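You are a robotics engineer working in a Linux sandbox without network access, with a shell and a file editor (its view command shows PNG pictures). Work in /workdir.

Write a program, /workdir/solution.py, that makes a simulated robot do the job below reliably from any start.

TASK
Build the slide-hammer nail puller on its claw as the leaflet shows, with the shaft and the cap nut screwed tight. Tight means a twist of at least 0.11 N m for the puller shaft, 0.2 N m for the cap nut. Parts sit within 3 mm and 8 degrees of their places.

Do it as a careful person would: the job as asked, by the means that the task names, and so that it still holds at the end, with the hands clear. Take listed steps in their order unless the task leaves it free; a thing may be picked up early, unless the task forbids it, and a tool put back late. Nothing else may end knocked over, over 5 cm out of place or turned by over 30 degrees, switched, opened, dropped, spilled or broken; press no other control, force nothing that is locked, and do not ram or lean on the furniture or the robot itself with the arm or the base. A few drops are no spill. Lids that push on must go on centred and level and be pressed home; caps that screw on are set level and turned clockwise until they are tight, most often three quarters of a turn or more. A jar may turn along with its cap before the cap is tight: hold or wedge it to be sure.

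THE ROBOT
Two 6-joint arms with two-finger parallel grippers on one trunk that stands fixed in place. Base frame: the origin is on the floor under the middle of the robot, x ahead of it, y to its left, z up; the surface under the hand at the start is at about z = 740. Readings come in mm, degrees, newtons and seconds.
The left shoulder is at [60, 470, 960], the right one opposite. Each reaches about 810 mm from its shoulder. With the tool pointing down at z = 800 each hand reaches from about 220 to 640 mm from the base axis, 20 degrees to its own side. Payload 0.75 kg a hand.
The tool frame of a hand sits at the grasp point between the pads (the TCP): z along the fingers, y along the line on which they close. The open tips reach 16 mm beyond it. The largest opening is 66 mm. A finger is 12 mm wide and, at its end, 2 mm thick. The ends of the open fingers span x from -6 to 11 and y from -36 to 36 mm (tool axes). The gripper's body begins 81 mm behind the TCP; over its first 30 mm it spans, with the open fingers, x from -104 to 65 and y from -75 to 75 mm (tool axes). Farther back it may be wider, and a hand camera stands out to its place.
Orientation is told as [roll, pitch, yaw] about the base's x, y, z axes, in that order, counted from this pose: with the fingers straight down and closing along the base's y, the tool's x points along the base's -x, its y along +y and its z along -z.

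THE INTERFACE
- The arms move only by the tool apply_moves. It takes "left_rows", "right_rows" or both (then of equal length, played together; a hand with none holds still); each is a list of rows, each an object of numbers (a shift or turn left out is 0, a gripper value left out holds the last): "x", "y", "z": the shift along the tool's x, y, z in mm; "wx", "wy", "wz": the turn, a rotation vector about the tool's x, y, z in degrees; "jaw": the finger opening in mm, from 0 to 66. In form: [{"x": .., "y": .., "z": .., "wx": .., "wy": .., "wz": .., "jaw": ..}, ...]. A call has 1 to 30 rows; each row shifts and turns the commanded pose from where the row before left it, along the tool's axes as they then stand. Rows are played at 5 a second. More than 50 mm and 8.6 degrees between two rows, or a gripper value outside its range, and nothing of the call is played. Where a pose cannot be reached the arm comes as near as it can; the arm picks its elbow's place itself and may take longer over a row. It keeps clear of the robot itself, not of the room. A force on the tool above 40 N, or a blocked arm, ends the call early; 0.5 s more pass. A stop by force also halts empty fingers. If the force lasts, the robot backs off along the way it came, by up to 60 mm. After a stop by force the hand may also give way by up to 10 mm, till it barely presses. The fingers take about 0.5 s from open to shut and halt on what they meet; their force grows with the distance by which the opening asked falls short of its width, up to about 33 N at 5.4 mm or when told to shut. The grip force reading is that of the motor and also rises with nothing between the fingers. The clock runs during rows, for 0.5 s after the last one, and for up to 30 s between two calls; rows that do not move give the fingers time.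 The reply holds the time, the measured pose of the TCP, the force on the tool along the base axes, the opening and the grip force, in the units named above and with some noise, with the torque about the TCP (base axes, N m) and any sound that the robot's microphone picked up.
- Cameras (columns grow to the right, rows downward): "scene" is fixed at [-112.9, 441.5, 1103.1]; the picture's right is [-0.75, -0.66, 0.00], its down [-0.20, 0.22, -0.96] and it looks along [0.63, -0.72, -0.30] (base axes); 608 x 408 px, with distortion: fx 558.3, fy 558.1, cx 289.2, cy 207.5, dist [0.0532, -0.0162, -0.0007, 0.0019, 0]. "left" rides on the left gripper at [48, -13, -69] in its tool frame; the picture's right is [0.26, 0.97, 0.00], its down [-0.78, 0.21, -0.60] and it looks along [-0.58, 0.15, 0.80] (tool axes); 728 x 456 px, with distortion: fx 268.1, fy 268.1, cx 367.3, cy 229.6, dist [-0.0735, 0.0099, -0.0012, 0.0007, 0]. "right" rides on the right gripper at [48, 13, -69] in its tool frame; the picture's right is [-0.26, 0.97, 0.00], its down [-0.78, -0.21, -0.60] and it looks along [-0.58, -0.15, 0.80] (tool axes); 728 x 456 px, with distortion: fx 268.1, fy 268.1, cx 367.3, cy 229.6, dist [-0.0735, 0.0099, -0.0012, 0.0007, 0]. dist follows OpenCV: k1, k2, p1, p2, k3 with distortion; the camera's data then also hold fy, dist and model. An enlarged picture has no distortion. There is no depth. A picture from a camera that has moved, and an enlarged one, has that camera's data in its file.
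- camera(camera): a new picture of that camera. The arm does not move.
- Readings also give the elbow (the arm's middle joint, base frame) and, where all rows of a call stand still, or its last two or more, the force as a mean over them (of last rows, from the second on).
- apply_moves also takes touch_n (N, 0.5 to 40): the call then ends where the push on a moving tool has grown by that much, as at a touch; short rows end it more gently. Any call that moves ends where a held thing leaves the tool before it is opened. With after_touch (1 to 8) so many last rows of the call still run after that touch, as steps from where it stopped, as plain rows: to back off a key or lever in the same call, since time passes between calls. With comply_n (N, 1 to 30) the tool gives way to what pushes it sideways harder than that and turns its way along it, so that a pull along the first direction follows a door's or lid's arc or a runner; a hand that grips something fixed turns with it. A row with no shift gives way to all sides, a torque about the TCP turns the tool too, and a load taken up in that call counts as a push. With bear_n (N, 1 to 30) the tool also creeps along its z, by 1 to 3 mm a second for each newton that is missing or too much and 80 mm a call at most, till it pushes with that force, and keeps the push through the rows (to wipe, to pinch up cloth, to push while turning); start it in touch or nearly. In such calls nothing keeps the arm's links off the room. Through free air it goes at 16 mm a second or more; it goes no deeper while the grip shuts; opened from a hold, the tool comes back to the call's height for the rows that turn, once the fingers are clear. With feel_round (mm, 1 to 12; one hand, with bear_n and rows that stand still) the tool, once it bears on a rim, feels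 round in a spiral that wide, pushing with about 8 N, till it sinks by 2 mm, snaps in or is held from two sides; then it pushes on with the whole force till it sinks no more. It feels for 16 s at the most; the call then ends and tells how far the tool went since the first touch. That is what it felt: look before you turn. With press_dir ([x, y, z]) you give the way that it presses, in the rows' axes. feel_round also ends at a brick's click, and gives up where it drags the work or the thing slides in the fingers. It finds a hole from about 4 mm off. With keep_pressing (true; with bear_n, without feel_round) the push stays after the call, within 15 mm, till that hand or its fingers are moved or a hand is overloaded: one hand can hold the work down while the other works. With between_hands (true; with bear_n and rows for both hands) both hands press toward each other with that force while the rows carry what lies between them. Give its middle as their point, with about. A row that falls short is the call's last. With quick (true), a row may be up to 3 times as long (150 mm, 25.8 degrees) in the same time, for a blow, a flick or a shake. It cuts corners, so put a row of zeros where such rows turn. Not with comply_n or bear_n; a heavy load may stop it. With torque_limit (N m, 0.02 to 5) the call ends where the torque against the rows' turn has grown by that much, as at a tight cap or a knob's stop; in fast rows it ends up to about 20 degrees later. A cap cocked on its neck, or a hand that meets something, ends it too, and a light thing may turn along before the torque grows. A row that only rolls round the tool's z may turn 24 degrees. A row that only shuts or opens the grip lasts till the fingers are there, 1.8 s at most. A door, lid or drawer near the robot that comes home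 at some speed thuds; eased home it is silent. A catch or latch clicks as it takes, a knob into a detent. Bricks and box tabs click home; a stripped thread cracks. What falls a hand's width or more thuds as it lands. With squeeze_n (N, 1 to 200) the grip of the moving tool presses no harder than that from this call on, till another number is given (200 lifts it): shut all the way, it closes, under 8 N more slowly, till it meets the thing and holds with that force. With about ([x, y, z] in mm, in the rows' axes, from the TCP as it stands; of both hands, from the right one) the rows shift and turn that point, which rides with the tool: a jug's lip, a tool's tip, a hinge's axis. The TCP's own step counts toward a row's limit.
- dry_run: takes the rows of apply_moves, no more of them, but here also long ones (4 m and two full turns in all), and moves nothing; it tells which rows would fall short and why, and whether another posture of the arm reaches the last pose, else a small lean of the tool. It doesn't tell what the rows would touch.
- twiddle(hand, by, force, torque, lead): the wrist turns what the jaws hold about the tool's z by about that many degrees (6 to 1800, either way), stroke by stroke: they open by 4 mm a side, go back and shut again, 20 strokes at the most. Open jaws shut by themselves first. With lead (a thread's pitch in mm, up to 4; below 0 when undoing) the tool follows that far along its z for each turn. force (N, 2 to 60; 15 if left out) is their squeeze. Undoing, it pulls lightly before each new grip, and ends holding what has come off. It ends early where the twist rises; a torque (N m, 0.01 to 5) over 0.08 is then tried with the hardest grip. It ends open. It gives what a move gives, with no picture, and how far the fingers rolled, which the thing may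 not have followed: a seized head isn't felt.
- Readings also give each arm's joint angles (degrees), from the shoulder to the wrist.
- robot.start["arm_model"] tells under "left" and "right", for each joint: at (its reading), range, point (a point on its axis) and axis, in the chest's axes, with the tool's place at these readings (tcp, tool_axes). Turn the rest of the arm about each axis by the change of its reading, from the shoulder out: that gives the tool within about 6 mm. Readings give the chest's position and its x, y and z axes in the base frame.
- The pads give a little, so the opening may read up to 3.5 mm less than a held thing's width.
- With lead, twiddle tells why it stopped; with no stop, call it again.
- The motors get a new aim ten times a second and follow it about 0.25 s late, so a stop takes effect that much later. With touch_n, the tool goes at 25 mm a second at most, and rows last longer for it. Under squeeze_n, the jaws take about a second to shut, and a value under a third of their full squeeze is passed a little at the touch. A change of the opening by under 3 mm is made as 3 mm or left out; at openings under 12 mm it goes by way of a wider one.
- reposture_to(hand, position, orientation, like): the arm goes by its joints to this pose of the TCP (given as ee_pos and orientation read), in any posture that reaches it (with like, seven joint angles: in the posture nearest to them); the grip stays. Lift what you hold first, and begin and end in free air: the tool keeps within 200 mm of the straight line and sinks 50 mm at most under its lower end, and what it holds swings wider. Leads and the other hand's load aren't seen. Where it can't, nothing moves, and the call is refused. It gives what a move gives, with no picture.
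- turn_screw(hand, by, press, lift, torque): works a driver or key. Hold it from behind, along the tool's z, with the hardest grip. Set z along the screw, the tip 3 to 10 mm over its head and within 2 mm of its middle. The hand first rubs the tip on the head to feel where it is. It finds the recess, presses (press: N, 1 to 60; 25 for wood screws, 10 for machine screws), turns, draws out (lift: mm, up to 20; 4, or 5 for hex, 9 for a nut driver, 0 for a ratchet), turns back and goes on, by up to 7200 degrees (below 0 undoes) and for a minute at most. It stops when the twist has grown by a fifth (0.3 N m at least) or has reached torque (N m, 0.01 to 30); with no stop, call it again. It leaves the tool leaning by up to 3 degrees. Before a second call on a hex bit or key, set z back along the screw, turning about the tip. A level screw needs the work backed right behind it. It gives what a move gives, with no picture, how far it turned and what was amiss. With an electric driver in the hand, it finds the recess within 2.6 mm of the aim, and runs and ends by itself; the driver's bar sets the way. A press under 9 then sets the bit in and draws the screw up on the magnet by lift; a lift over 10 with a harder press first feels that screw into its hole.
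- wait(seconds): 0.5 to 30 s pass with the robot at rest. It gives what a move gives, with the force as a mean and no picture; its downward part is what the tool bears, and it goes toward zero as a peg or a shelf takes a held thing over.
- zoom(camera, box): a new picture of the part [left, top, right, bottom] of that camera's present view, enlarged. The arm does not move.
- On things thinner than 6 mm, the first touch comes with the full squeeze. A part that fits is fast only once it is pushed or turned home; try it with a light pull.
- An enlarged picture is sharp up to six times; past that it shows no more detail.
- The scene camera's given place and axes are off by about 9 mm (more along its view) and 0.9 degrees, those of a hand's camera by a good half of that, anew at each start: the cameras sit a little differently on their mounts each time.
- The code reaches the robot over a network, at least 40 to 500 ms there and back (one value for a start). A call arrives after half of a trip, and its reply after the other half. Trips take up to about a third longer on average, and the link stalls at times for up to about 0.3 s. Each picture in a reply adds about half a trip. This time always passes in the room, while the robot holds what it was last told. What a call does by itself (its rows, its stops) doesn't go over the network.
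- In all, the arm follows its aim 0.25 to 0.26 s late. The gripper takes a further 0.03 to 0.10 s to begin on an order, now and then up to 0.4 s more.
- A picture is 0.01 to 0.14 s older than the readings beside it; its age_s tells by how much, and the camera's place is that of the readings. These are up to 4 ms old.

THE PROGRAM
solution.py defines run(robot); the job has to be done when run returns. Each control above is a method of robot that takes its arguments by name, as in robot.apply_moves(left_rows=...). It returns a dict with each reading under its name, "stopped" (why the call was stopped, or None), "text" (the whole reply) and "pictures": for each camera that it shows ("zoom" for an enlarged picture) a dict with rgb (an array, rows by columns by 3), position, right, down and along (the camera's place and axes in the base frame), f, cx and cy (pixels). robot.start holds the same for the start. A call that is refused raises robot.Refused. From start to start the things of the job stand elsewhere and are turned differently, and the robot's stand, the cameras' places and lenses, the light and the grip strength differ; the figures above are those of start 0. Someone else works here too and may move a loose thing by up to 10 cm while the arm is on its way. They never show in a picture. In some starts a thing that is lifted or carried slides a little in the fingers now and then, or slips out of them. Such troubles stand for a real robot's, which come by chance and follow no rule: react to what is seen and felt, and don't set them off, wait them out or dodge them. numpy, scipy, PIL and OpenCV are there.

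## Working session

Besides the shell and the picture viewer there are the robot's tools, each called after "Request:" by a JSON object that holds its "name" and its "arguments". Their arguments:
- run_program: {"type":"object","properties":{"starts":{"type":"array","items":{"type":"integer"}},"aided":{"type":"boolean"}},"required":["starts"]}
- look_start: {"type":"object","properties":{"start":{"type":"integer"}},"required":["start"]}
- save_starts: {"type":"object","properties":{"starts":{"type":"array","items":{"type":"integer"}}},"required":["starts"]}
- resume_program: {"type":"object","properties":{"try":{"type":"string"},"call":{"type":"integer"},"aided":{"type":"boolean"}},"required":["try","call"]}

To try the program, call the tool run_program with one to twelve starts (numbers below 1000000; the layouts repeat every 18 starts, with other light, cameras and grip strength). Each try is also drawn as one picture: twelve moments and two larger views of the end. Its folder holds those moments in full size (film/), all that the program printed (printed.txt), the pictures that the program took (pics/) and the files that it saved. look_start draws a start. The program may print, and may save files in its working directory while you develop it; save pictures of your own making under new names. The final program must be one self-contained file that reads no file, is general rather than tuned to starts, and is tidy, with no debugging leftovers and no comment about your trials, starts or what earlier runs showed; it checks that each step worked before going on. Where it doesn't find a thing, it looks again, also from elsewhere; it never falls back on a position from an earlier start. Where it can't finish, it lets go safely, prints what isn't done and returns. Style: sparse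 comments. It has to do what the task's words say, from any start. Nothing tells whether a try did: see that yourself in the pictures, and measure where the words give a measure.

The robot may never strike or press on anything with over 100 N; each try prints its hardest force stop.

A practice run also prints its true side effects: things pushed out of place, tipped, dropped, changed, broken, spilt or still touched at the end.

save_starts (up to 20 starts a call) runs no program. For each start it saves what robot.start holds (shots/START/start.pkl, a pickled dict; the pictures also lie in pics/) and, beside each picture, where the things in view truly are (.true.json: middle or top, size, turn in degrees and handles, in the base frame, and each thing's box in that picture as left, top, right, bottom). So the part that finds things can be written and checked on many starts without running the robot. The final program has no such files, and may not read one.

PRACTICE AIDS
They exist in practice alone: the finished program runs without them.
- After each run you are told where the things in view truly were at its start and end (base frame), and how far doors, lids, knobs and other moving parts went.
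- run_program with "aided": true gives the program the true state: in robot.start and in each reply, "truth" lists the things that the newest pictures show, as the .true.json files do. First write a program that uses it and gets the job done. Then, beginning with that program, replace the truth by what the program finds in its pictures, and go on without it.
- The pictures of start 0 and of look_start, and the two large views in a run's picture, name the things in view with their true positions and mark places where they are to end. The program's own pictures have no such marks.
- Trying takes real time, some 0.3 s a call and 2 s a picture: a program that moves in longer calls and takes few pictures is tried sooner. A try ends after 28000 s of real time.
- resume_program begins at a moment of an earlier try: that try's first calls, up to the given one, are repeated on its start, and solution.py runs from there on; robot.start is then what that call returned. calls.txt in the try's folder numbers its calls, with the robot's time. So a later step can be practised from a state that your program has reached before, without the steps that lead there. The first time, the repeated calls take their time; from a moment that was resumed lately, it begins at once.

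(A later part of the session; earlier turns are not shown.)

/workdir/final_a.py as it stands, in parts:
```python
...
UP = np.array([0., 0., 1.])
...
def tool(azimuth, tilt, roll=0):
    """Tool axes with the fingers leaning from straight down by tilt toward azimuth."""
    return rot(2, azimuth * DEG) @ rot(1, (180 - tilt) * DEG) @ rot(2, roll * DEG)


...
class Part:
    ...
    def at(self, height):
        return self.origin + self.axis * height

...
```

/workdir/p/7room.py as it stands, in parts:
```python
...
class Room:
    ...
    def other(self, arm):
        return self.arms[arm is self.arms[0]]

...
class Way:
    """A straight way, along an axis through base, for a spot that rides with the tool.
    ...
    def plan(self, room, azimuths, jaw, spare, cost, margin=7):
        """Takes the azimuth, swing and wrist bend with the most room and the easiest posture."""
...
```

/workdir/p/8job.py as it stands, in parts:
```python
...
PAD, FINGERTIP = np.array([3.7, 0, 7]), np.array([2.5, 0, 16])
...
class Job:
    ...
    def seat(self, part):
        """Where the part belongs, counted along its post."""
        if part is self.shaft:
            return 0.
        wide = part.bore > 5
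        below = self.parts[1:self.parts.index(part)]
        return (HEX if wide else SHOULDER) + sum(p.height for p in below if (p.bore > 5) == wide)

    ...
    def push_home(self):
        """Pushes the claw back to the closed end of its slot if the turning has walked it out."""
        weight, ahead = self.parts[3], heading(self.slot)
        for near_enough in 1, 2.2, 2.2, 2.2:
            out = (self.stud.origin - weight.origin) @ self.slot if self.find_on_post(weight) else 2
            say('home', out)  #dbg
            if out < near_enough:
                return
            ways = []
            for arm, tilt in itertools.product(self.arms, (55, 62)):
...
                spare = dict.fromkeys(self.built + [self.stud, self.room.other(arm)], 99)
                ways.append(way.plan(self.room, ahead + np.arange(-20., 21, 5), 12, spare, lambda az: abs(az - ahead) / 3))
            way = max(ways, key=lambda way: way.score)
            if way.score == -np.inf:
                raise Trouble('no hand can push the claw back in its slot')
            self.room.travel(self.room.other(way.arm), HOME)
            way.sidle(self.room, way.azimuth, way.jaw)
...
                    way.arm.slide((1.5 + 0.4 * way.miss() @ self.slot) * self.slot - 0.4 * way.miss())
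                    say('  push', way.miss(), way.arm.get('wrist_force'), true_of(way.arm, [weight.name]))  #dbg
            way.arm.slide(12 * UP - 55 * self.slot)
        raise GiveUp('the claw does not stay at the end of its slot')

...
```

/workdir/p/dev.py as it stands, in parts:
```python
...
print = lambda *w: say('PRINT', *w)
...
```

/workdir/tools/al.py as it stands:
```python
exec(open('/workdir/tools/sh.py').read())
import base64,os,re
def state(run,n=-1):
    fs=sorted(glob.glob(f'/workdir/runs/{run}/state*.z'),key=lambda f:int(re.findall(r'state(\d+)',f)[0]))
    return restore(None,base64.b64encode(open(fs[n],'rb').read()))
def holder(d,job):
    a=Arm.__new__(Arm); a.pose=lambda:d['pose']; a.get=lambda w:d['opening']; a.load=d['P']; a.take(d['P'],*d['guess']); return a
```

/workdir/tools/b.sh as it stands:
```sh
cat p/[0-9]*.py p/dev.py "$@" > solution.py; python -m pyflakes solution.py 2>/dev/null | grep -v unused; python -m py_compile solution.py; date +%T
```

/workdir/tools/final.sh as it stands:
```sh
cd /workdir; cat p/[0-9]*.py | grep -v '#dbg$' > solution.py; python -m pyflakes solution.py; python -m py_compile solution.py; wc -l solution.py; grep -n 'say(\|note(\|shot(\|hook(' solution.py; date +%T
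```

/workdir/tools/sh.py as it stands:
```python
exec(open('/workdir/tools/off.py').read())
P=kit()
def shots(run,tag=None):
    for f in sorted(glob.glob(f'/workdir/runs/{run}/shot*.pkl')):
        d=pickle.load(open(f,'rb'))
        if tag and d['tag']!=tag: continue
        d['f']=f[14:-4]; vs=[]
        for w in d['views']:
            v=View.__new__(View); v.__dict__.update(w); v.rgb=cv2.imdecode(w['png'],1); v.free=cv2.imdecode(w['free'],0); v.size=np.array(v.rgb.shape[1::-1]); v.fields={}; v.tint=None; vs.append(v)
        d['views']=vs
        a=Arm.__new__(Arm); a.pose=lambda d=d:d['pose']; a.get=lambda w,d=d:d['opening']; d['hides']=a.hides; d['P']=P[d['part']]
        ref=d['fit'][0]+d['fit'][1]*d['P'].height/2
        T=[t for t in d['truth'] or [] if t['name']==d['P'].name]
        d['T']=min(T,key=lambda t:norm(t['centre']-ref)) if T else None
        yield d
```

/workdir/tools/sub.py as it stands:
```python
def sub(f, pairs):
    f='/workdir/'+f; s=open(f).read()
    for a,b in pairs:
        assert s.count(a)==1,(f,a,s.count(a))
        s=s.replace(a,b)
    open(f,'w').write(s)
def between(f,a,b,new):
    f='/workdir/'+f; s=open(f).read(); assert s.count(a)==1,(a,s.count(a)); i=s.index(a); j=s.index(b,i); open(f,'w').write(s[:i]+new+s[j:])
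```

```bash
cd /workdir
sh tools/b.sh; cat > /tmp/t.py <<'E'
exec(open('/workdir/tools/al.py').read())
for run in '034_start110','034_start115','034_start116','034_start124','034_start123','034_start117':
    job=state(run); job.slot=np.array([0,-1.,0]); ahead=-90
    for p in job.parts[len(job.built):]: p.origin=job.shaft.at(job.seat(p)); job.built.append(p)
    print(run, job.stud.origin)
    for arm in job.arms:
      for tilt in 45,50,55,62,68:
        row=[]
        for d in range(-50,51,10):
            way = Way(arm, FINGERTIP, tool(0, tilt), job.stud.origin - 21 * job.slot, UP, [10, 11], [0, 0])
            spare = dict.fromkeys(job.built + [job.stud, job.room.other(arm)], 99)
            way.plan(job.room, np.array([ahead+d*1.]), 12, spare, lambda az: 0*az)
            row.append('  .' if way.score<0 else '%3d'%way.score)
        if any(r!='  .' for r in row): print('  ',arm.name,tilt,''.join(row))
E
python /tmp/t.py
```

```text
17:24:08
034_start110 [ 453.8 -151.5  770.2]
   left 45   .  .  .  .  .  .  . 33 33 33 33
   left 50   .  .  .  .  .  . 33 32 32 32 33
   left 55   .  .  .  .  .  . 33 31  .  . 32
   left 62   .  .  .  .  .  . 33 30  . 27 31
   left 68   .  .  .  .  .  . 33 32 31 30 31
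   right 45   .  .  .  .  .  .  .  . 34 34 34
   right 50   .  .  .  .  .  .  .  . 33 34 34
   right 55   .  .  .  .  .  .  .  .  . 34 34
   right 62   .  .  .  .  .  .  .  .  . 34 34
   right 68   .  .  .  .  .  .  .  .  .  . 32
034_start115 [ 445.5 -104.3  769.7]
   left 45   .  .  .  . 33 34 35 32 31 31 32
   left 50   .  .  .  . 33 34 33 31  .  . 30
   left 55   .  .  .  . 33 34 33 30  .  . 30
   left 62   .  .  .  . 33 33 33 32 32 32 32
   left 68   .  .  .  .  . 33 34 33 33 32 32
   right 45   .  .  .  .  .  .  .  .  . 32 34
   right 50   .  .  .  .  .  .  .  .  .  . 34
   right 55   .  .  .  .  .  .  .  .  .  . 34
034_start116 [ 497.4 -146.3  770.9]
   left 50   .  .  .  .  .  .  .  . 31 31  .
   left 55   .  .  .  .  .  .  . 30 26  . 30
   left 62   .  .  .  .  .  .  . 30  .  . 30
   left 68   .  .  .  .  .  .  .  . 31 31 31
   right 45   .  .  .  .  .  .  .  .  . 33 34
   right 50   .  .  .  .  .  .  .  .  . 33 34
   right 55   .  .  .  .  .  .  .  .  .  . 34
   right 62   .  .  .  .  .  .  .  .  .  . 34
034_start124 [507.6 -49.7 771. ]
   left 45   .  .  .  .  . 34 34 34 32 32 31
   left 50   .  .  .  .  . 34 34 32 30  .  .
   left 55   .  .  .  .  . 34 34 32 29  . 27
   left 62   .  .  .  .  . 33 33 33 32 32 32
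   left 68   .  .  .  .  . 33 33 34 34 34 33
034_start123 [551.9   2.4 769.6]
   left 45   .  .  .  .  . 33 34 34 32 31  .
   left 50   .  .  .  .  . 33 34 34 31  .  .
   left 55   .  .  .  .  . 34 34 33 31  .  .
   left 62   .  .  .  .  . 34 33 33 33 33 33
   left 68   .  .  .  .  .  . 33 33 33 33 33
034_start117 [ 450.8 -154.8  770.7]
   left 45   .  .  .  .  .  .  . 34 34 34 33
   left 50   .  .  .  .  .  . 33 33 32 32 33
   left 55   .  .  .  .  .  . 33 31  . 29 32
   left 62   .  .  .  .  .  . 33 30  . 28 31
   left 68   .  .  .  .  .  . 33 32 31 31 31
   right 45   .  .  .  .  .  .  .  . 34 34 34
   right 50   .  .  .  .  .  .  .  . 34 34 34
   right 55   .  .  .  .  .  .  .  .  . 34 34
   right 62   .  .  .  .  .  .  .  .  . 34 34
   right 68   .  .  .  .  .  .  .  .  .  . 32
```

View /workdir/runs/040_start209/film.png

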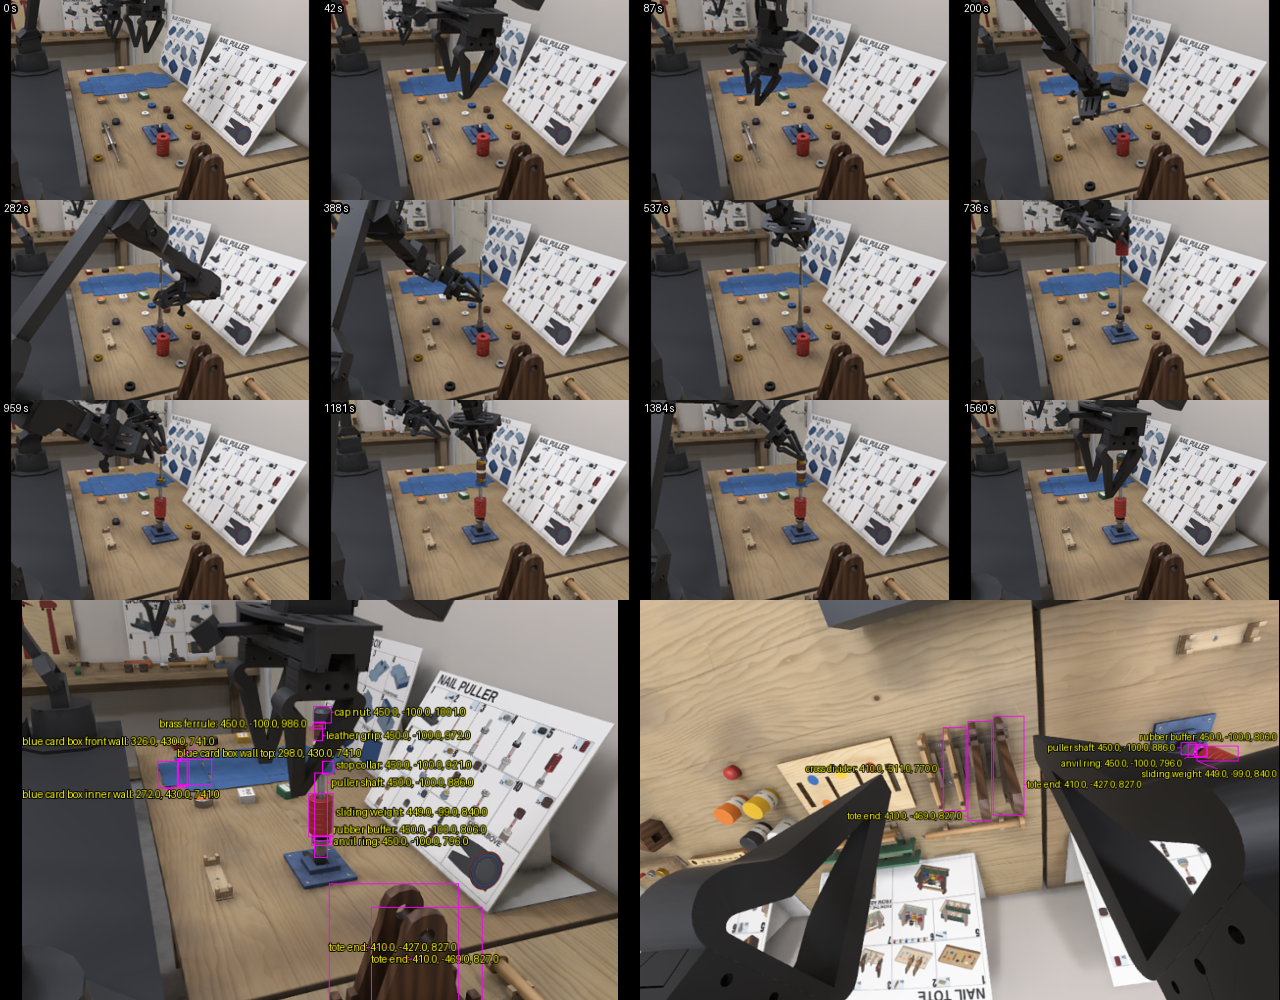

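```bash
cd /workdir; python - <<'E'
exec(open('tools/sub.py').read())
sub('p/8job.py',[("""            for arm, tilt in itertools.product(self.arms, (55, 62)):
                way = Way(arm, FINGERTIP, tool(0, tilt), self.stud.origin - (out + 17) * self.slot, UP, [10, 11], [0, 0])
""","""            for arm, tilt in itertools.product(self.arms, (50, 55, 62, 68)):
                nested = FINGERTIP + 9 * tool(0, tilt)[0]  # the hexagon's middle when it lies against both fingertips
                way = Way(arm, nested, tool(0, tilt), self.stud.origin - (out + 8) * self.slot, UP, [10, 11], [0, 0])
"""),
("ahead + np.arange(-20., 21, 5)","ahead + np.arange(-40., 41, 5)")])
E
sh tools/final.sh 2>&1 | grep -v pyflakes; python tools/lint.py | head -11 | grep -v 'methods \[\]' | cut -c1-200; cp solution.py /workdir/final_b.py;  grep -n -A30 'def push_home' solution.py
```

```text
1754 solution.py
17:24:43
unused top []
attrs never read set()
long []
1684:    def push_home(self):
1685-        """Pushes the claw back to the closed end of its slot if the turning has walked it out."""
1686-        weight, ahead = self.parts[3], heading(self.slot)
1687-        for near_enough in 1, 2.2, 2.2, 2.2:
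1688-            out = (self.stud.origin - weight.origin) @ self.slot if self.find_on_post(weight) else 2
1689-            if out < near_enough:
1690-                return
1691-            ways = []
1692-            for arm, tilt in itertools.product(self.arms, (50, 55, 62, 68)):
1693-                nested = FINGERTIP + 9 * tool(0, tilt)[0]  # the hexagon's middle when it lies against both fingertips
1694-                way = Way(arm, nested, tool(0, tilt), self.stud.origin - (out + 8) * self.slot, UP, [10, 11], [0, 0])
1695-                spare = dict.fromkeys(self.built + [self.stud, self.room.other(arm)], 99)
1696-                ways.append(way.plan(self.room, ahead + np.arange(-40., 41, 5), 12, spare, lambda az: abs(az - ahead) / 3))
1697-            way = max(ways, key=lambda way: way.score)
1698-            if way.score == -np.inf:
1699-                raise Trouble('no hand can push the claw back in its slot')
1700-            self.room.travel(self.room.other(way.arm), HOME)
1701-            way.sidle(self.room, way.azimuth, way.jaw)
1702-            for _ in range(int(out) + 15):
1703-                if way.miss() @ self.slot < out + 11 and norm(way.arm.get('wrist_force')) < 20:
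1704-                    way.arm.slide((1.5 + 0.4 * way.miss() @ self.slot) * self.slot - 0.4 * way.miss())
1705-            way.arm.slide(12 * UP - 55 * self.slot)
1706-        raise GiveUp('the claw does not stay at the end of its slot')
1707-
1708-    def persist(self, step, part):
1709-        """Does a step. After a mishap it frees the hands, finds the part anew and goes on from there."""
1710-        for attempt in range(9):
1711-            try:
1712-                if attempt:
1713-                    self.free_hands(part)
1714-                    self.search(part)
```

Request:
{"name": "run_program", "arguments": {"starts": [206,210,211,212,213,214,215,216,217,224]}}

```text
start 206: the program ran to its end; ended at 1313 s after 887 calls; force stops 0; side effects: none; picture: runs/041_start206/film.png
truly, at the start (base frame, mm): anvil ring middle [552.0, -237.0, 744.0], turned 180.0 degrees; rubber buffer middle [513.0, -46.0, 745.0], turned 42.0 degrees; sliding weight middle [423.0, -306.0, 769.0], turned -34.0 degrees; stop collar middle [436.0, -243.0, 746.0], turned -5.0 degrees; brass ferrule middle [410.0, -115.0, 744.0], turned -29.0 degrees; leather grip middle [383.0, -189.0, 749.0], turned 70.0 degrees; white spacer middle [499.0, -241.0, 744.0], turned 11.0 degrees; leather grip middle [535.0, -298.0, 749.0], turned -50.0 degrees; brass ferrule middle [317.0, 41.0, 744.0], turned 140.0 degrees; puller shaft middle [336.0, -161.0, 760.0], turned 180.0 degrees; cap nut middle [510.0, 76.0, 750.0], turned -152.0 degrees; wax middle [365.0, 175.0, 749.0], turned -78.0 degrees; pins middle [455.0, 175.0, 749.0], turned -95.0 degrees; tote end middle [460.0, -477.0, 827.0], turned -90.0 degrees; blue card box right front ear middle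 [374.0, 269.0, 741.0], turned to -0.0 degrees (shut 90.0, open 0.0); brads middle [545.0, 170.0, 749.0], turned -81.0 degrees
truly, at the end (base frame, mm): anvil ring middle [500.0, -149.0, 796.0], turned -76.0 degrees; rubber buffer middle [500.0, -150.0, 806.0], turned 55.0 degrees; sliding weight middle [500.0, -150.0, 840.0], turned 132.0 degrees; stop collar middle [500.0, -150.0, 921.0], turned -61.0 degrees; brass ferrule middle [500.0, -150.0, 931.0], turned 13.0 degrees; leather grip middle [500.0, -150.0, 972.0], turned -36.0 degrees; white spacer middle [500.0, -150.0, 959.0], turned -77.0 degrees; leather grip middle [500.0, -150.0, 945.0], turned -137.0 degrees; puller shaft middle [500.0, -150.0, 886.0], turned 38.0 degrees; cap nut middle [500.0, -150.0, 1001.0], turned 154.0 degrees; tote end middle [460.0, -477.0, 827.0], turned -90.0 degrees; tote end middle [460.0, -519.0, 827.0], turned -90.0 degrees; blue card box inner wall middle [322.0, 380.0, 741.0], turned to 0.0 degrees (shut 90.0, open 0.0); blue card box wall top middle [349.0, 380.0, 741.0], turned to -0.0 degrees (shut 90.0, open 0.0); blue card box front wall middle [376.0, 380.0, 741.0], turned to -0.0 degrees (shut 90.0, open 0.0); cross divider middle [460.0, -561.0, 770.0], turned -90.0 degrees
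truly, parts that move: blue card box right front ear turns from 90 (shut) to 0 (open) degrees: -0 at the start, -0 to -0 on the way, -0 at the end; blue card box left front ear turns from 90 (shut) to 0 (open) degrees: -0 at the start, -0 to -0 on the way, -0 at the end; blue card box inner wall turns from 90 (shut) to 0 (open) degrees: 0 at the start, 0 to 0 on the way, 0 at the end; blue card box wall top turns from 90 (shut) to 0 (open) degrees: -0 at the start, -0 to -0 on the way, -0 at the end; blue card box front wall turns from 90 (shut) to 0 (open) degrees: -0 at the start, -0 to -0 on the way, -0 at the end; blue card box right side turns from 90 (shut) to 0 (open) degrees: 0 at the start, 0 to 0 on the way, 0 at the end; blue card box right back ear turns from 90 (shut) to 0 (open) degrees: 0 at the start, 0 to 0 on the way, 0 at the end; blue card box back wall turns from 90 (shut) to 0 (open) degrees: -0 at the start, -0 to -0 on the way, -0 at the end
The puller shaft is tight: the twist rose to 0.33 N m.
The cap nut is tight: the twist rose to 0.28 N m.
The nail puller is built.

start 210: the program ran to its end; ended at 1347 s after 885 calls; force stops 0; side effects: none; picture: runs/041_start210/film.png
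truly, at the start (base frame, mm): anvil ring middle [338.0, -244.0, 744.0], turned -132.0 degrees; rubber buffer middle [411.0, -273.0, 745.0], turned -140.0 degrees; sliding weight middle [487.0, -209.0, 769.0], turned -140.0 degrees; stop collar middle [364.0, -133.0, 746.0], turned 147.0 degrees; brass ferrule middle [426.0, 123.0, 744.0], turned -85.0 degrees; leather grip middle [288.0, 144.0, 749.0], turned -138.0 degrees; white spacer middle [572.0, -95.0, 744.0], turned 69.0 degrees; leather grip middle [467.0, 48.0, 749.0], turned -116.0 degrees; brass ferrule middle [590.0, -208.0, 744.0], turned -2.0 degrees; puller shaft middle [286.0, -111.0, 760.0], turned 180.0 degrees; cap nut middle [507.0, -294.0, 750.0], turned 126.0 degrees; puller claw middle [450.0, -81.0, 765.0], turned -90.0 degrees; tote end middle [410.0, -427.0, 827.0], turned -90.0 degrees; wax middle [315.0, 225.0, 749.0], turned -78.0 degrees; tote end middle [410.0, -469.0, 827.0], turned -90.0 degrees; pins middle [405.0, 225.0, 749.0], turned -95.0 degrees
truly, at the end (base frame, mm): anvil ring middle [450.0, -101.0, 796.0], turned -154.0 degrees; rubber buffer middle [450.0, -101.0, 806.0], turned -154.0 degrees; sliding weight middle [449.0, -101.0, 840.0], turned 94.0 degrees; stop collar middle [450.0, -100.0, 921.0], turned -150.0 degrees; brass ferrule middle [450.0, -100.0, 931.0], turned -94.0 degrees; leather grip middle [450.0, -101.0, 972.0], turned -171.0 degrees; white spacer middle [450.0, -100.0, 959.0], turned 45.0 degrees; leather grip middle [450.0, -100.0, 945.0], turned -109.0 degrees; brass ferrule middle [450.0, -101.0, 986.0], turned -4.0 degrees; puller shaft middle [450.0, -100.0, 886.0], turned 26.0 degrees; cap nut middle [450.0, -101.0, 1001.0], turned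 -21.0 degrees; tote end middle [410.0, -469.0, 827.0], turned -90.0 degrees; tote end middle [410.0, -427.0, 827.0], turned -90.0 degrees; cross divider middle [410.0, -511.0, 770.0], turned -90.0 degrees; blue card box inner wall middle [272.0, 430.0, 741.0], turned to 0.0 degrees (shut 90.0, open 0.0); blue card box wall top middle [299.0, 430.0, 741.0], turned to -0.0 degrees (shut 90.0, open 0.0)
truly, parts that move: blue card box inner wall turns from 90 (shut) to 0 (open) degrees: 0 at the start, 0 to 0 on the way, 0 at the end; blue card box wall top turns from 90 (shut) to 0 (open) degrees: -0 at the start, -0 to -0 on the way, -0 at the end; blue card box front wall turns from 90 (shut) to 0 (open) degrees: -0 at the start, -0 to -0 on the way, -0 at the end; blue card box right front ear turns from 90 (shut) to 0 (open) degrees: -0 at the start, -0 to -0 on the way, -0 at the end; blue card box right back ear turns from 90 (shut) to 0 (open) degrees: 0 at the start, 0 to 0 on the way, 0 at the end; blue card box right side turns from 90 (shut) to 0 (open) degrees: 0 at the start, 0 to 0 on the way, 0 at the end; blue card box right lid wing turns from 90 (shut) to 0 (open) degrees: 0 at the start, 0 to 0 on the way, 0 at the end; blue card box back wall turns from 90 (shut) to 0 (open) degrees: -0 at the start, -0 to -0 on the way, -0 at the end
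The puller shaft is tight: the twist rose to 0.44 N m.
The cap nut is tight: the twist rose to 0.45 N m.
The nail puller is built.

start 211: the program ran to its end; ended at 1683 s after 930 calls; force stops 0; side effects: none; picture: runs/041_start211/film.png
truly, at the start (base frame, mm): anvil ring middle [499.0, -243.0, 744.0], turned -179.0 degrees; rubber buffer middle [342.0, -108.0, 745.0], turned -26.0 degrees; sliding weight middle [432.0, -202.0, 769.0], turned 141.0 degrees; stop collar middle [413.0, 34.0, 746.0], turned 20.0 degrees; brass ferrule middle [516.0, 12.0, 744.0], turned -152.0 degrees; leather grip middle [557.0, 128.0, 749.0], turned 93.0 degrees; white spacer middle [589.0, -218.0, 744.0], turned -88.0 degrees; leather grip middle [518.0, -189.0, 749.0], turned -88.0 degrees; brass ferrule middle [376.0, 132.0, 744.0], turned -133.0 degrees; puller shaft middle [286.0, -111.0, 760.0], turned 180.0 degrees; cap nut middle [419.0, -272.0, 750.0], turned 166.0 degrees; tote end middle [410.0, -427.0, 827.0], turned -90.0 degrees; tote end middle [410.0, -469.0, 827.0], turned -90.0 degrees; puller claw middle [450.0, -81.0, 765.0], turned -90.0 degrees; cross divider middle [410.0, -511.0, 770.0], turned -90.0 degrees; handle rod middle [559.0, -510.0, 762.0], turned 0.0 degrees
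truly, at the end (base frame, mm): anvil ring middle [450.0, -100.0, 796.0], turned 68.0 degrees; rubber buffer middle [450.0, -101.0, 806.0], turned 88.0 degrees; sliding weight middle [450.0, -101.0, 840.0], turned 122.0 degrees; stop collar middle [450.0, -100.0, 921.0], turned 7.0 degrees; brass ferrule middle [450.0, -101.0, 986.0], turned -115.0 degrees; leather grip middle [450.0, -100.0, 972.0], turned 26.0 degrees; white spacer middle [451.0, -100.0, 959.0], turned -58.0 degrees; leather grip middle [450.0, -100.0, 945.0], turned -177.0 degrees; brass ferrule middle [450.0, -101.0, 931.0], turned -138.0 degrees; puller shaft middle [450.0, -100.0, 886.0], turned 26.0 degrees; cap nut middle [450.0, -101.0, 1001.0], turned -47.0 degrees; tote end middle [410.0, -469.0, 827.0], turned -90.0 degrees; tote end middle [410.0, -427.0, 827.0], turned -90.0 degrees; cross divider middle [410.0, -511.0, 770.0], turned -90.0 degrees; blue card box inner wall middle [272.0, 430.0, 741.0], turned to 0.0 degrees (shut 90.0, open 0.0); blue card box wall top middle [299.0, 430.0, 741.0], turned to -0.0 degrees (shut 90.0, open 0.0)
truly, parts that move: blue card box inner wall turns from 90 (shut) to 0 (open) degrees: 0 at the start, 0 to 0 on the way, 0 at the end; blue card box wall top turns from 90 (shut) to 0 (open) degrees: -0 at the start, -0 to -0 on the way, -0 at the end; blue card box right front ear turns from 90 (shut) to 0 (open) degrees: -0 at the start, -0 to -0 on the way, -0 at the end; blue card box front wall turns from 90 (shut) to 0 (open) degrees: -0 at the start, -0 to -0 on the way, -0 at the end; blue card box right back ear turns from 90 (shut) to 0 (open) degrees: 0 at the start, 0 to 0 on the way, 0 at the end; blue card box right side turns from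 90 (shut) to 0 (open) degrees: 0 at the start, 0 to 0 on the way, 0 at the end; blue card box right lid wing turns from 90 (shut) to 0 (open) degrees: 0 at the start, 0 to 0 on the way, 0 at the end; blue card box back wall turns from 90 (shut) to 0 (open) degrees: -0 at the start, -0 to -0 on the way, -0 at the end
The puller shaft is tight: the twist rose to 0.40 N m.
Trying again: the sliding weight is no longer where it was.
The cap nut is tight: the twist rose to 0.35 N m.
The nail puller is built.

start 212: the program ran to its end; ended at 1277 s after 855 calls; force stops 0; side effects: none; picture: runs/041_start212/film.png
truly, at the start (base frame, mm): anvil ring middle [367.0, -116.0, 744.0], turned 124.0 degrees; rubber buffer middle [480.0, -289.0, 745.0], turned 170.0 degrees; sliding weight middle [566.0, -203.0, 769.0], turned -69.0 degrees; stop collar middle [279.0, 44.0, 746.0], turned -3.0 degrees; brass ferrule middle [560.0, -4.0, 744.0], turned -117.0 degrees; leather grip middle [436.0, 77.0, 749.0], turned -51.0 degrees; white spacer middle [572.0, -279.0, 744.0], turned 159.0 degrees; leather grip middle [364.0, -223.0, 749.0], turned -178.0 degrees; brass ferrule middle [384.0, 101.0, 744.0], turned -90.0 degrees; puller shaft middle [286.0, -111.0, 760.0], turned 180.0 degrees; cap nut middle [405.0, 15.0, 750.0], turned 41.0 degrees; tote end middle [410.0, -427.0, 827.0], turned -90.0 degrees; tote end middle [410.0, -469.0, 827.0], turned -90.0 degrees; wax middle [315.0, 225.0, 749.0], turned -78.0 degrees; pins middle [405.0, 225.0, 749.0], turned -95.0 degrees; cross divider middle [410.0, -511.0, 770.0], turned -90.0 degrees
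truly, at the end (base frame, mm): anvil ring middle [450.0, -100.0, 796.0], turned 174.0 degrees; rubber buffer middle [450.0, -100.0, 806.0], turned 143.0 degrees; sliding weight middle [450.0, -100.0, 840.0], turned -102.0 degrees; stop collar middle [450.0, -100.0, 921.0], turned -70.0 degrees; brass ferrule middle [450.0, -100.0, 931.0], turned -126.0 degrees; leather grip middle [450.0, -100.0, 945.0], turned -94.0 degrees; white spacer middle [450.0, -100.0, 959.0], turned -164.0 degrees; leather grip middle [450.0, -100.0, 972.0], turned 12.0 degrees; brass ferrule middle [450.0, -100.0, 986.0], turned -125.0 degrees; puller shaft middle [450.0, -100.0, 886.0], turned 24.0 degrees; cap nut middle [450.0, -100.0, 1001.0], turned 18.0 degrees; tote end middle [410.0, -469.0, 827.0], turned -90.0 degrees; tote end middle [410.0, -427.0, 827.0], turned -90.0 degrees; cross divider middle [410.0, -511.0, 770.0], turned -90.0 degrees; cross divider middle [410.0, -553.0, 770.0], turned -90.0 degrees; blue card box middle [419.0, 430.0, 741.0], turned -90.0 degrees
truly, parts that move: blue card box inner wall turns from 90 (shut) to 0 (open) degrees: 0 at the start, 0 to 0 on the way, 0 at the end; blue card box right front ear turns from 90 (shut) to 0 (open) degrees: -0 at the start, -0 to -0 on the way, -0 at the end; blue card box wall top turns from 90 (shut) to 0 (open) degrees: -0 at the start, -0 to -0 on the way, -0 at the end; blue card box front wall turns from 90 (shut) to 0 (open) degrees: -0 at the start, -0 to -0 on the way, -0 at the end; blue card box right back ear turns from 90 (shut) to 0 (open) degrees: 0 at the start, 0 to 0 on the way, 0 at the end; blue card box right side turns from 90 (shut) to 0 (open) degrees: 0 at the start, 0 to 0 on the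 way, 0 at the end; blue card box right lid wing turns from 90 (shut) to 0 (open) degrees: 0 at the start, 0 to 0 on the way, 0 at the end; blue card box back wall turns from 90 (shut) to 0 (open) degrees: -0 at the start, -0 to -0 on the way, -0 at the end
The puller shaft is tight: the twist rose to 0.41 N m.
The cap nut is tight: the twist rose to 0.46 N m.
The nail puller is built.

start 213: the program ran to its end; ended at 1706 s after 1072 calls; force stops 0; side effects: none; picture: runs/041_start213/film.png
truly, at the start (base frame, mm): anvil ring middle [439.0, 15.0, 744.0], turned -80.0 degrees; rubber buffer middle [499.0, -99.0, 745.0], turned 156.0 degrees; sliding weight middle [642.0, 89.0, 769.0], turned -8.0 degrees; stop collar middle [356.0, 204.0, 746.0], turned -68.0 degrees; brass ferrule middle [441.0, -133.0, 744.0], turned -146.0 degrees; leather grip middle [569.0, 188.0, 749.0], turned -88.0 degrees; white spacer middle [438.0, 68.0, 744.0], turned 55.0 degrees; leather grip middle [505.0, 107.0, 749.0], turned 35.0 degrees; brass ferrule middle [569.0, -192.0, 744.0], turned -61.0 degrees; puller shaft middle [386.0, -11.0, 760.0], turned 180.0 degrees; cap nut middle [478.0, 171.0, 750.0], turned 87.0 degrees; tote end middle [510.0, -327.0, 827.0], turned -90.0 degrees; wax middle [415.0, 325.0, 749.0], turned -78.0 degrees; tote end middle [510.0, -369.0, 827.0], turned -90.0 degrees; puller claw middle [550.0, 19.0, 765.0], turned -90.0 degrees; pins middle [505.0, 325.0, 749.0], turned -95.0 degrees
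truly, at the end (base frame, mm): anvil ring middle [550.0, 0.0, 796.0], turned -27.0 degrees; rubber buffer middle [550.0, 0.0, 806.0], turned 120.0 degrees; sliding weight middle [550.0, 0.0, 840.0], turned -27.0 degrees; stop collar middle [550.0, 0.0, 921.0], turned -75.0 degrees; brass ferrule middle [550.0, 0.0, 931.0], turned 130.0 degrees; leather grip middle [550.0, 0.0, 945.0], turned -163.0 degrees; white spacer middle [550.0, 0.0, 959.0], turned -41.0 degrees; leather grip middle [550.0, 0.0, 972.0], turned 38.0 degrees; brass ferrule middle [550.0, -1.0, 986.0], turned 28.0 degrees; puller shaft middle [550.0, 0.0, 886.0], turned 40.0 degrees; cap nut middle [550.0, 0.0, 1001.0], turned 123.0 degrees; blue card box inner wall middle [372.0, 530.0, 741.0], turned to 0.0 degrees (shut 90.0, open 0.0); blue card box wall top middle [399.0, 530.0, 741.0], turned to -0.0 degrees (shut 90.0, open 0.0); tote end middle [510.0, -369.0, 827.0], turned -90.0 degrees; blue card box right front ear middle [424.0, 419.0, 741.0], turned to -0.0 degrees (shut 90.0, open 0.0); blue card box front wall middle [426.0, 530.0, 741.0], turned to -0.0 degrees (shut 90.0, open 0.0)
truly, parts that move: blue card box inner wall turns from 90 (shut) to 0 (open) degrees: 0 at the start, 0 to 0 on the way, 0 at the end; blue card box wall top turns from 90 (shut) to 0 (open) degrees: -0 at the start, -0 to -0 on the way, -0 at the end; blue card box right front ear turns from 90 (shut) to 0 (open) degrees: -0 at the start, -0 to -0 on the way, -0 at the end; blue card box front wall turns from 90 (shut) to 0 (open) degrees: -0 at the start, -0 to -0 on the way, -0 at the end; blue card box right side turns from 90 (shut) to 0 (open) degrees: 0 at the start, 0 to 0 on the way, 0 at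 the end; blue card box right back ear turns from 90 (shut) to 0 (open) degrees: 0 at the start, 0 to 0 on the way, 0 at the end
The puller shaft is tight: the twist rose to 0.37 N m.
Trying again: the white spacer is no longer where it was.
The cap nut is tight: the twist rose to 0.36 N m.
The nail puller is built.

start 214: the program ran to its end; ended at 1316 s after 878 calls; force stops 0; side effects: none; picture: runs/041_start214/film.png
truly, at the start (base frame, mm): anvil ring middle [485.0, 81.0, 744.0], turned 117.0 degrees; rubber buffer middle [499.0, 171.0, 745.0], turned 44.0 degrees; sliding weight middle [393.0, -115.0, 769.0], turned -41.0 degrees; stop collar middle [557.0, 184.0, 746.0], turned -13.0 degrees; brass ferrule middle [570.0, -142.0, 744.0], turned 27.0 degrees; leather grip middle [306.0, 174.0, 749.0], turned 8.0 degrees; white spacer middle [377.0, -250.0, 744.0], turned -141.0 degrees; leather grip middle [584.0, 72.0, 749.0], turned 116.0 degrees; brass ferrule middle [467.0, -149.0, 744.0], turned -18.0 degrees; puller shaft middle [336.0, -60.0, 760.0], turned -180.0 degrees; cap nut middle [415.0, 78.0, 750.0], turned -160.0 degrees; tote end middle [460.0, -377.0, 827.0], turned -90.0 degrees; tote end middle [460.0, -419.0, 827.0], turned -90.0 degrees; puller claw middle [500.0, -31.0, 765.0], turned -90.0 degrees; cross divider middle [460.0, -461.0, 770.0], turned -90.0 degrees; wax middle [365.0, 275.0, 749.0], turned -78.0 degrees
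truly, at the end (base frame, mm): anvil ring middle [500.0, -50.0, 796.0], turned -172.0 degrees; rubber buffer middle [500.0, -50.0, 806.0], turned 4.0 degrees; sliding weight middle [499.0, -50.0, 840.0], turned -179.0 degrees; stop collar middle [500.0, -50.0, 921.0], turned -86.0 degrees; brass ferrule middle [500.0, -50.0, 986.0], turned -24.0 degrees; leather grip middle [500.0, -50.0, 945.0], turned -15.0 degrees; white spacer middle [500.0, -50.0, 959.0], turned 56.0 degrees; leather grip middle [500.0, -50.0, 972.0], turned 138.0 degrees; brass ferrule middle [500.0, -50.0, 931.0], turned -115.0 degrees; puller shaft middle [500.0, -50.0, 886.0], turned 40.0 degrees; cap nut middle [500.0, -50.0, 1001.0], turned -162.0 degrees; tote end middle [460.0, -419.0, 827.0], turned -90.0 degrees; tote end middle [460.0, -377.0, 827.0], turned -90.0 degrees; blue card box inner wall middle [322.0, 480.0, 741.0], turned to 0.0 degrees (shut 90.0, open 0.0); blue card box wall top middle [348.0, 480.0, 741.0], turned to -0.0 degrees (shut 90.0, open 0.0); blue card box front wall middle [376.0, 480.0, 741.0], turned to -0.0 degrees (shut 90.0, open 0.0)
truly, parts that move: blue card box inner wall turns from 90 (shut) to 0 (open) degrees: 0 at the start, 0 to 0 on the way, 0 at the end; blue card box wall top turns from 90 (shut) to 0 (open) degrees: -0 at the start, -0 to -0 on the way, -0 at the end; blue card box front wall turns from 90 (shut) to 0 (open) degrees: -0 at the start, -0 to -0 on the way, -0 at the end; blue card box right front ear turns from 90 (shut) to 0 (open) degrees: -0 at the start, -0 to -0 on the way, -0 at the end; blue card box right side turns from 90 (shut) to 0 (open) degrees: 0 at the start, 0 to 0 on the way, 0 at the end; blue card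 box right back ear turns from 90 (shut) to 0 (open) degrees: 0 at the start, 0 to 0 on the way, 0 at the end; blue card box left front ear turns from 90 (shut) to 0 (open) degrees: -0 at the start, -0 to -0 on the way, -0 at the end
The puller shaft is tight: the twist rose to 0.30 N m.
The cap nut is tight: the twist rose to 0.50 N m.
The nail puller is built.

start 215: the program ran to its end; ended at 1599 s after 956 calls; force stops 0; side effects: none; picture: runs/041_start215/film.png
truly, at the start (base frame, mm): anvil ring middle [410.0, -270.0, 744.0], turned 112.0 degrees; rubber buffer middle [430.0, -30.0, 745.0], turned 135.0 degrees; sliding weight middle [275.0, -329.0, 769.0], turned -7.0 degrees; stop collar middle [482.0, -324.0, 746.0], turned 78.0 degrees; brass ferrule middle [550.0, -182.0, 744.0], turned -124.0 degrees; leather grip middle [562.0, -115.0, 749.0], turned 82.0 degrees; white spacer middle [362.0, -17.0, 744.0], turned 171.0 degrees; leather grip middle [283.0, 2.0, 749.0], turned -2.0 degrees; brass ferrule middle [340.0, 110.0, 744.0], turned 58.0 degrees; puller shaft middle [286.0, -161.0, 760.0], turned 180.0 degrees; cap nut middle [497.0, -37.0, 750.0], turned 122.0 degrees; wax middle [315.0, 175.0, 749.0], turned -78.0 degrees; pins middle [405.0, 175.0, 749.0], turned -95.0 degrees; tote end middle [410.0, -477.0, 827.0], turned -90.0 degrees; brads middle [495.0, 170.0, 749.0], turned -81.0 degrees; tote end middle [410.0, -519.0, 827.0], turned -90.0 degrees
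truly, at the end (base frame, mm): anvil ring middle [450.0, -151.0, 796.0], turned -32.0 degrees; rubber buffer middle [449.0, -151.0, 806.0], turned 135.0 degrees; sliding weight middle [450.0, -151.0, 840.0], turned 165.0 degrees; stop collar middle [450.0, -151.0, 921.0], turned -97.0 degrees; brass ferrule middle [450.0, -151.0, 931.0], turned -127.0 degrees; leather grip middle [450.0, -151.0, 972.0], turned 47.0 degrees; white spacer middle [450.0, -150.0, 959.0], turned -132.0 degrees; leather grip middle [450.0, -150.0, 945.0], turned -144.0 degrees; brass ferrule middle [450.0, -151.0, 986.0], turned 43.0 degrees; puller shaft middle [450.0, -150.0, 886.0], turned 25.0 degrees; cap nut middle [450.0, -150.0, 1001.0], turned 152.0 degrees; tote end middle [410.0, -477.0, 827.0], turned -90.0 degrees; tote end middle [410.0, -519.0, 827.0], turned -90.0 degrees; blue card box left front ear middle [324.0, 491.0, 741.0], turned to -0.0 degrees (shut 90.0, open 0.0); cross divider middle [410.0, -561.0, 770.0], turned -90.0 degrees; blue card box inner wall middle [272.0, 380.0, 741.0], turned to 0.0 degrees (shut 90.0, open 0.0)
truly, parts that move: blue card box left front ear turns from 90 (shut) to 0 (open) degrees: -0 at the start, -0 to -0 on the way, -0 at the end; blue card box inner wall turns from 90 (shut) to 0 (open) degrees: 0 at the start, 0 to 0 on the way, 0 at the end; blue card box wall top turns from 90 (shut) to 0 (open) degrees: -0 at the start, -0 to -0 on the way, -0 at the end; blue card box front wall turns from 90 (shut) to 0 (open) degrees: -0 at the start, -0 to -0 on the way, -0 at the end; blue card box right front ear turns from 90 (shut) to 0 (open) degrees: -0 at the start, -0 to -0 on the way, -0 at the end; blue card box right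 back ear turns from 90 (shut) to 0 (open) degrees: 0 at the start, 0 to 0 on the way, 0 at the end; blue card box back wall turns from 90 (shut) to 0 (open) degrees: -0 at the start, -0 to -0 on the way, -0 at the end; blue card box right side turns from 90 (shut) to 0 (open) degrees: 0 at the start, 0 to 0 on the way, 0 at the end
The puller shaft is tight: the twist rose to 0.51 N m.
Trying again: the stop collar slipped out of the fingers.
Trying again: the brass ferrule is no longer where it was.
The cap nut is tight: the twist rose to 0.44 N m.
The nail puller is built.

start 216: the program ran to its end; ended at 1447 s after 957 calls; force stops 0; side effects: none; picture: runs/041_start216/film.png
truly, at the start (base frame, mm): anvil ring middle [377.0, -218.0, 744.0], turned -48.0 degrees; rubber buffer middle [576.0, -166.0, 745.0], turned 172.0 degrees; sliding weight middle [591.0, -274.0, 769.0], turned -4.0 degrees; stop collar middle [591.0, -56.0, 746.0], turned -120.0 degrees; brass ferrule middle [364.0, -285.0, 744.0], turned -63.0 degrees; leather grip middle [341.0, 50.0, 749.0], turned -34.0 degrees; white spacer middle [429.0, -294.0, 744.0], turned 81.0 degrees; leather grip middle [487.0, -355.0, 749.0], turned -12.0 degrees; brass ferrule middle [489.0, -289.0, 744.0], turned 21.0 degrees; puller shaft middle [286.0, -161.0, 760.0], turned 180.0 degrees; cap nut middle [343.0, -17.0, 750.0], turned 81.0 degrees; tote end middle [410.0, -477.0, 827.0], turned -90.0 degrees; puller claw middle [450.0, -131.0, 765.0], turned -90.0 degrees; wax middle [315.0, 175.0, 749.0], turned -78.0 degrees; tote end middle [410.0, -519.0, 827.0], turned -90.0 degrees; pins middle [405.0, 175.0, 749.0], turned -95.0 degrees
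truly, at the end (base frame, mm): anvil ring middle [451.0, -150.0, 796.0], turned -127.0 degrees; rubber buffer middle [450.0, -151.0, 806.0], turned 137.0 degrees; sliding weight middle [451.0, -150.0, 840.0], turned -76.0 degrees; stop collar middle [450.0, -151.0, 921.0], turned -152.0 degrees; brass ferrule middle [450.0, -150.0, 931.0], turned 137.0 degrees; leather grip middle [450.0, -150.0, 972.0], turned -84.0 degrees; white spacer middle [450.0, -150.0, 959.0], turned -65.0 degrees; leather grip middle [450.0, -150.0, 945.0], turned 136.0 degrees; brass ferrule middle [450.0, -150.0, 986.0], turned -166.0 degrees; puller shaft middle [450.0, -150.0, 886.0], turned 25.0 degrees; cap nut middle [450.0, -150.0, 1001.0], turned 126.0 degrees; tote end middle [410.0, -477.0, 827.0], turned -90.0 degrees; tote end middle [410.0, -519.0, 827.0], turned -90.0 degrees; blue card box left front ear middle [324.0, 491.0, 741.0], turned to -0.0 degrees (shut 90.0, open 0.0); cross divider middle [410.0, -561.0, 770.0], turned -90.0 degrees; blue card box front wall middle [326.0, 380.0, 741.0], turned to -0.0 degrees (shut 90.0, open 0.0)
truly, parts that move: blue card box left front ear turns from 90 (shut) to 0 (open) degrees: -0 at the start, -0 to -0 on the way, -0 at the end; blue card box inner wall turns from 90 (shut) to 0 (open) degrees: 0 at the start, 0 to 0 on the way, 0 at the end; blue card box wall top turns from 90 (shut) to 0 (open) degrees: -0 at the start, -0 to -0 on the way, -0 at the end; blue card box front wall turns from 90 (shut) to 0 (open) degrees: -0 at the start, -0 to -0 on the way, -0 at the end; blue card box right front ear turns from 90 (shut) to 0 (open) degrees: -0 at the start, -0 to -0 on the way, -0 at the end; blue card box right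 back ear turns from 90 (shut) to 0 (open) degrees: 0 at the start, 0 to 0 on the way, 0 at the end; blue card box back wall turns from 90 (shut) to 0 (open) degrees: -0 at the start, -0 to -0 on the way, -0 at the end; blue card box right side turns from 90 (shut) to 0 (open) degrees: 0 at the start, 0 to 0 on the way, 0 at the end
The puller shaft is tight: the twist rose to 0.37 N m.
The cap nut is tight: the twist rose to 0.41 N m.
The nail puller is built.

start 217: the program ran to its end; ended at 1322 s after 891 calls; force stops 0; side effects: none; picture: runs/041_start217/film.png
truly, at the start (base frame, mm): anvil ring middle [340.0, -312.0, 744.0], turned 81.0 degrees; rubber buffer middle [555.0, 87.0, 745.0], turned 165.0 degrees; sliding weight middle [419.0, 24.0, 769.0], turned -87.0 degrees; stop collar middle [410.0, -229.0, 746.0], turned 67.0 degrees; brass ferrule middle [587.0, -120.0, 744.0], turned 47.0 degrees; leather grip middle [570.0, -45.0, 749.0], turned -173.0 degrees; white spacer middle [337.0, -223.0, 744.0], turned 80.0 degrees; leather grip middle [543.0, -265.0, 749.0], turned 119.0 degrees; brass ferrule middle [481.0, 149.0, 744.0], turned 45.0 degrees; puller shaft middle [286.0, -111.0, 760.0], turned 180.0 degrees; cap nut middle [342.0, -97.0, 750.0], turned 96.0 degrees; tote end middle [410.0, -427.0, 827.0], turned -90.0 degrees; tote end middle [410.0, -469.0, 827.0], turned -90.0 degrees; puller claw middle [450.0, -81.0, 765.0], turned -90.0 degrees; cross divider middle [410.0, -511.0, 770.0], turned -90.0 degrees; wax middle [315.0, 225.0, 749.0], turned -78.0 degrees
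truly, at the end (base frame, mm): anvil ring middle [450.0, -100.0, 796.0], turned 56.0 degrees; rubber buffer middle [451.0, -100.0, 806.0], turned -130.0 degrees; sliding weight middle [450.0, -100.0, 840.0], turned -70.0 degrees; stop collar middle [450.0, -100.0, 921.0], turned -79.0 degrees; brass ferrule middle [450.0, -100.0, 931.0], turned 37.0 degrees; leather grip middle [450.0, -100.0, 972.0], turned 158.0 degrees; leather grip middle [450.0, -100.0, 945.0], turned -130.0 degrees; brass ferrule middle [450.0, -100.0, 986.0], turned -44.0 degrees; puller shaft middle [450.0, -100.0, 886.0], turned 24.0 degrees; tote end middle [410.0, -469.0, 827.0], turned -90.0 degrees; tote end middle [410.0, -427.0, 827.0], turned -90.0 degrees; cross divider middle [410.0, -511.0, 770.0], turned -90.0 degrees; cross divider middle [410.0, -553.0, 770.0], turned -90.0 degrees; blue card box inner wall middle [272.0, 430.0, 741.0], turned to 0.0 degrees (shut 90.0, open 0.0); blue card box wall top middle [299.0, 430.0, 741.0], turned to -0.0 degrees (shut 90.0, open 0.0); blue card box front wall middle [326.0, 430.0, 741.0], turned to -0.0 degrees (shut 90.0, open 0.0)
truly, parts that move: blue card box inner wall turns from 90 (shut) to 0 (open) degrees: 0 at the start, 0 to 0 on the way, 0 at the end; blue card box wall top turns from 90 (shut) to 0 (open) degrees: -0 at the start, -0 to -0 on the way, -0 at the end; blue card box right front ear turns from 90 (shut) to 0 (open) degrees: -0 at the start, -0 to -0 on the way, -0 at the end; blue card box front wall turns from 90 (shut) to 0 (open) degrees: -0 at the start, -0 to -0 on the way, -0 at the end; blue card box right back ear turns from 90 (shut) to 0 (open) degrees: 0 at the start, 0 to 0 on the way, 0 at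 the end; blue card box right side turns from 90 (shut) to 0 (open) degrees: 0 at the start, 0 to 0 on the way, 0 at the end; blue card box right lid wing turns from 90 (shut) to 0 (open) degrees: 0 at the start, 0 to 0 on the way, 0 at the end; blue card box back wall turns from 90 (shut) to 0 (open) degrees: -0 at the start, -0 to -0 on the way, -0 at the end
The puller shaft is tight: the twist rose to 0.43 N m.
The cap nut is tight: the twist rose to 0.44 N m.
The nail puller is built.

start 224: the program ran to its end; ended at 1498 s after 931 calls; force stops 0; side effects: none; picture: runs/041_start224/film.png
truly, at the start (base frame, mm): anvil ring middle [552.0, -237.0, 744.0], turned 180.0 degrees; rubber buffer middle [513.0, -46.0, 745.0], turned 42.0 degrees; sliding weight middle [423.0, -306.0, 769.0], turned -34.0 degrees; stop collar middle [436.0, -243.0, 746.0], turned -5.0 degrees; brass ferrule middle [410.0, -115.0, 744.0], turned -29.0 degrees; leather grip middle [383.0, -189.0, 749.0], turned 70.0 degrees; white spacer middle [499.0, -241.0, 744.0], turned 11.0 degrees; leather grip middle [535.0, -298.0, 749.0], turned -50.0 degrees; brass ferrule middle [317.0, 41.0, 744.0], turned 140.0 degrees; puller shaft middle [336.0, -161.0, 760.0], turned 180.0 degrees; cap nut middle [510.0, 76.0, 750.0], turned -152.0 degrees; tote end middle [460.0, -477.0, 827.0], turned -90.0 degrees; wax middle [365.0, 175.0, 749.0], turned -78.0 degrees; tote end middle [460.0, -519.0, 827.0], turned -90.0 degrees; pins middle [455.0, 175.0, 749.0], turned -95.0 degrees; puller claw middle [500.0, -131.0, 765.0], turned -90.0 degrees
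truly, at the end (base frame, mm): anvil ring middle [500.0, -150.0, 796.0], turned -157.0 degrees; rubber buffer middle [500.0, -150.0, 806.0], turned 58.0 degrees; sliding weight middle [500.0, -150.0, 840.0], turned 133.0 degrees; stop collar middle [500.0, -150.0, 921.0], turned -53.0 degrees; brass ferrule middle [500.0, -150.0, 931.0], turned 19.0 degrees; white spacer middle [500.0, -150.0, 959.0], turned -86.0 degrees; leather grip middle [500.0, -151.0, 945.0], turned -124.0 degrees; brass ferrule middle [500.0, -150.0, 986.0], turned 82.0 degrees; puller shaft middle [500.0, -150.0, 886.0], turned 35.0 degrees; cap nut middle [500.0, -151.0, 1001.0], turned 152.0 degrees; tote end middle [460.0, -477.0, 827.0], turned -90.0 degrees; tote end middle [460.0, -519.0, 827.0], turned -90.0 degrees; blue card box left front ear middle [374.0, 491.0, 741.0], turned to -0.0 degrees (shut 90.0, open 0.0); blue card box inner wall middle [322.0, 380.0, 741.0], turned to 0.0 degrees (shut 90.0, open 0.0); blue card box wall top middle [349.0, 380.0, 741.0], turned to -0.0 degrees (shut 90.0, open 0.0); blue card box front wall middle [376.0, 380.0, 741.0], turned to -0.0 degrees (shut 90.0, open 0.0)
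truly, parts that move: blue card box left front ear turns from 90 (shut) to 0 (open) degrees: -0 at the start, -0 to -0 on the way, -0 at the end; blue card box inner wall turns from 90 (shut) to 0 (open) degrees: 0 at the start, 0 to 0 on the way, 0 at the end; blue card box wall top turns from 90 (shut) to 0 (open) degrees: -0 at the start, -0 to -0 on the way, -0 at the end; blue card box front wall turns from 90 (shut) to 0 (open) degrees: -0 at the start, -0 to -0 on the way, -0 at the end; blue card box right front ear turns from 90 (shut) to 0 (open) degrees: -0 at the start, -0 to -0 on the way, -0 at the end; blue card box right side turns from 90 (shut) to 0 (open) degrees: 0 at the start, 0 to 0 on the way, 0 at the end; blue card box right back ear turns from 90 (shut) to 0 (open) degrees: 0 at the start, 0 to 0 on the way, 0 at the end; blue card box back wall turns from 90 (shut) to 0 (open) degrees: -0 at the start, -0 to -0 on the way, -0 at the end
The puller shaft is tight: the twist rose to 0.40 N m.
The cap nut is tight: the twist rose to 0.30 N m.
The nail puller is built.
```

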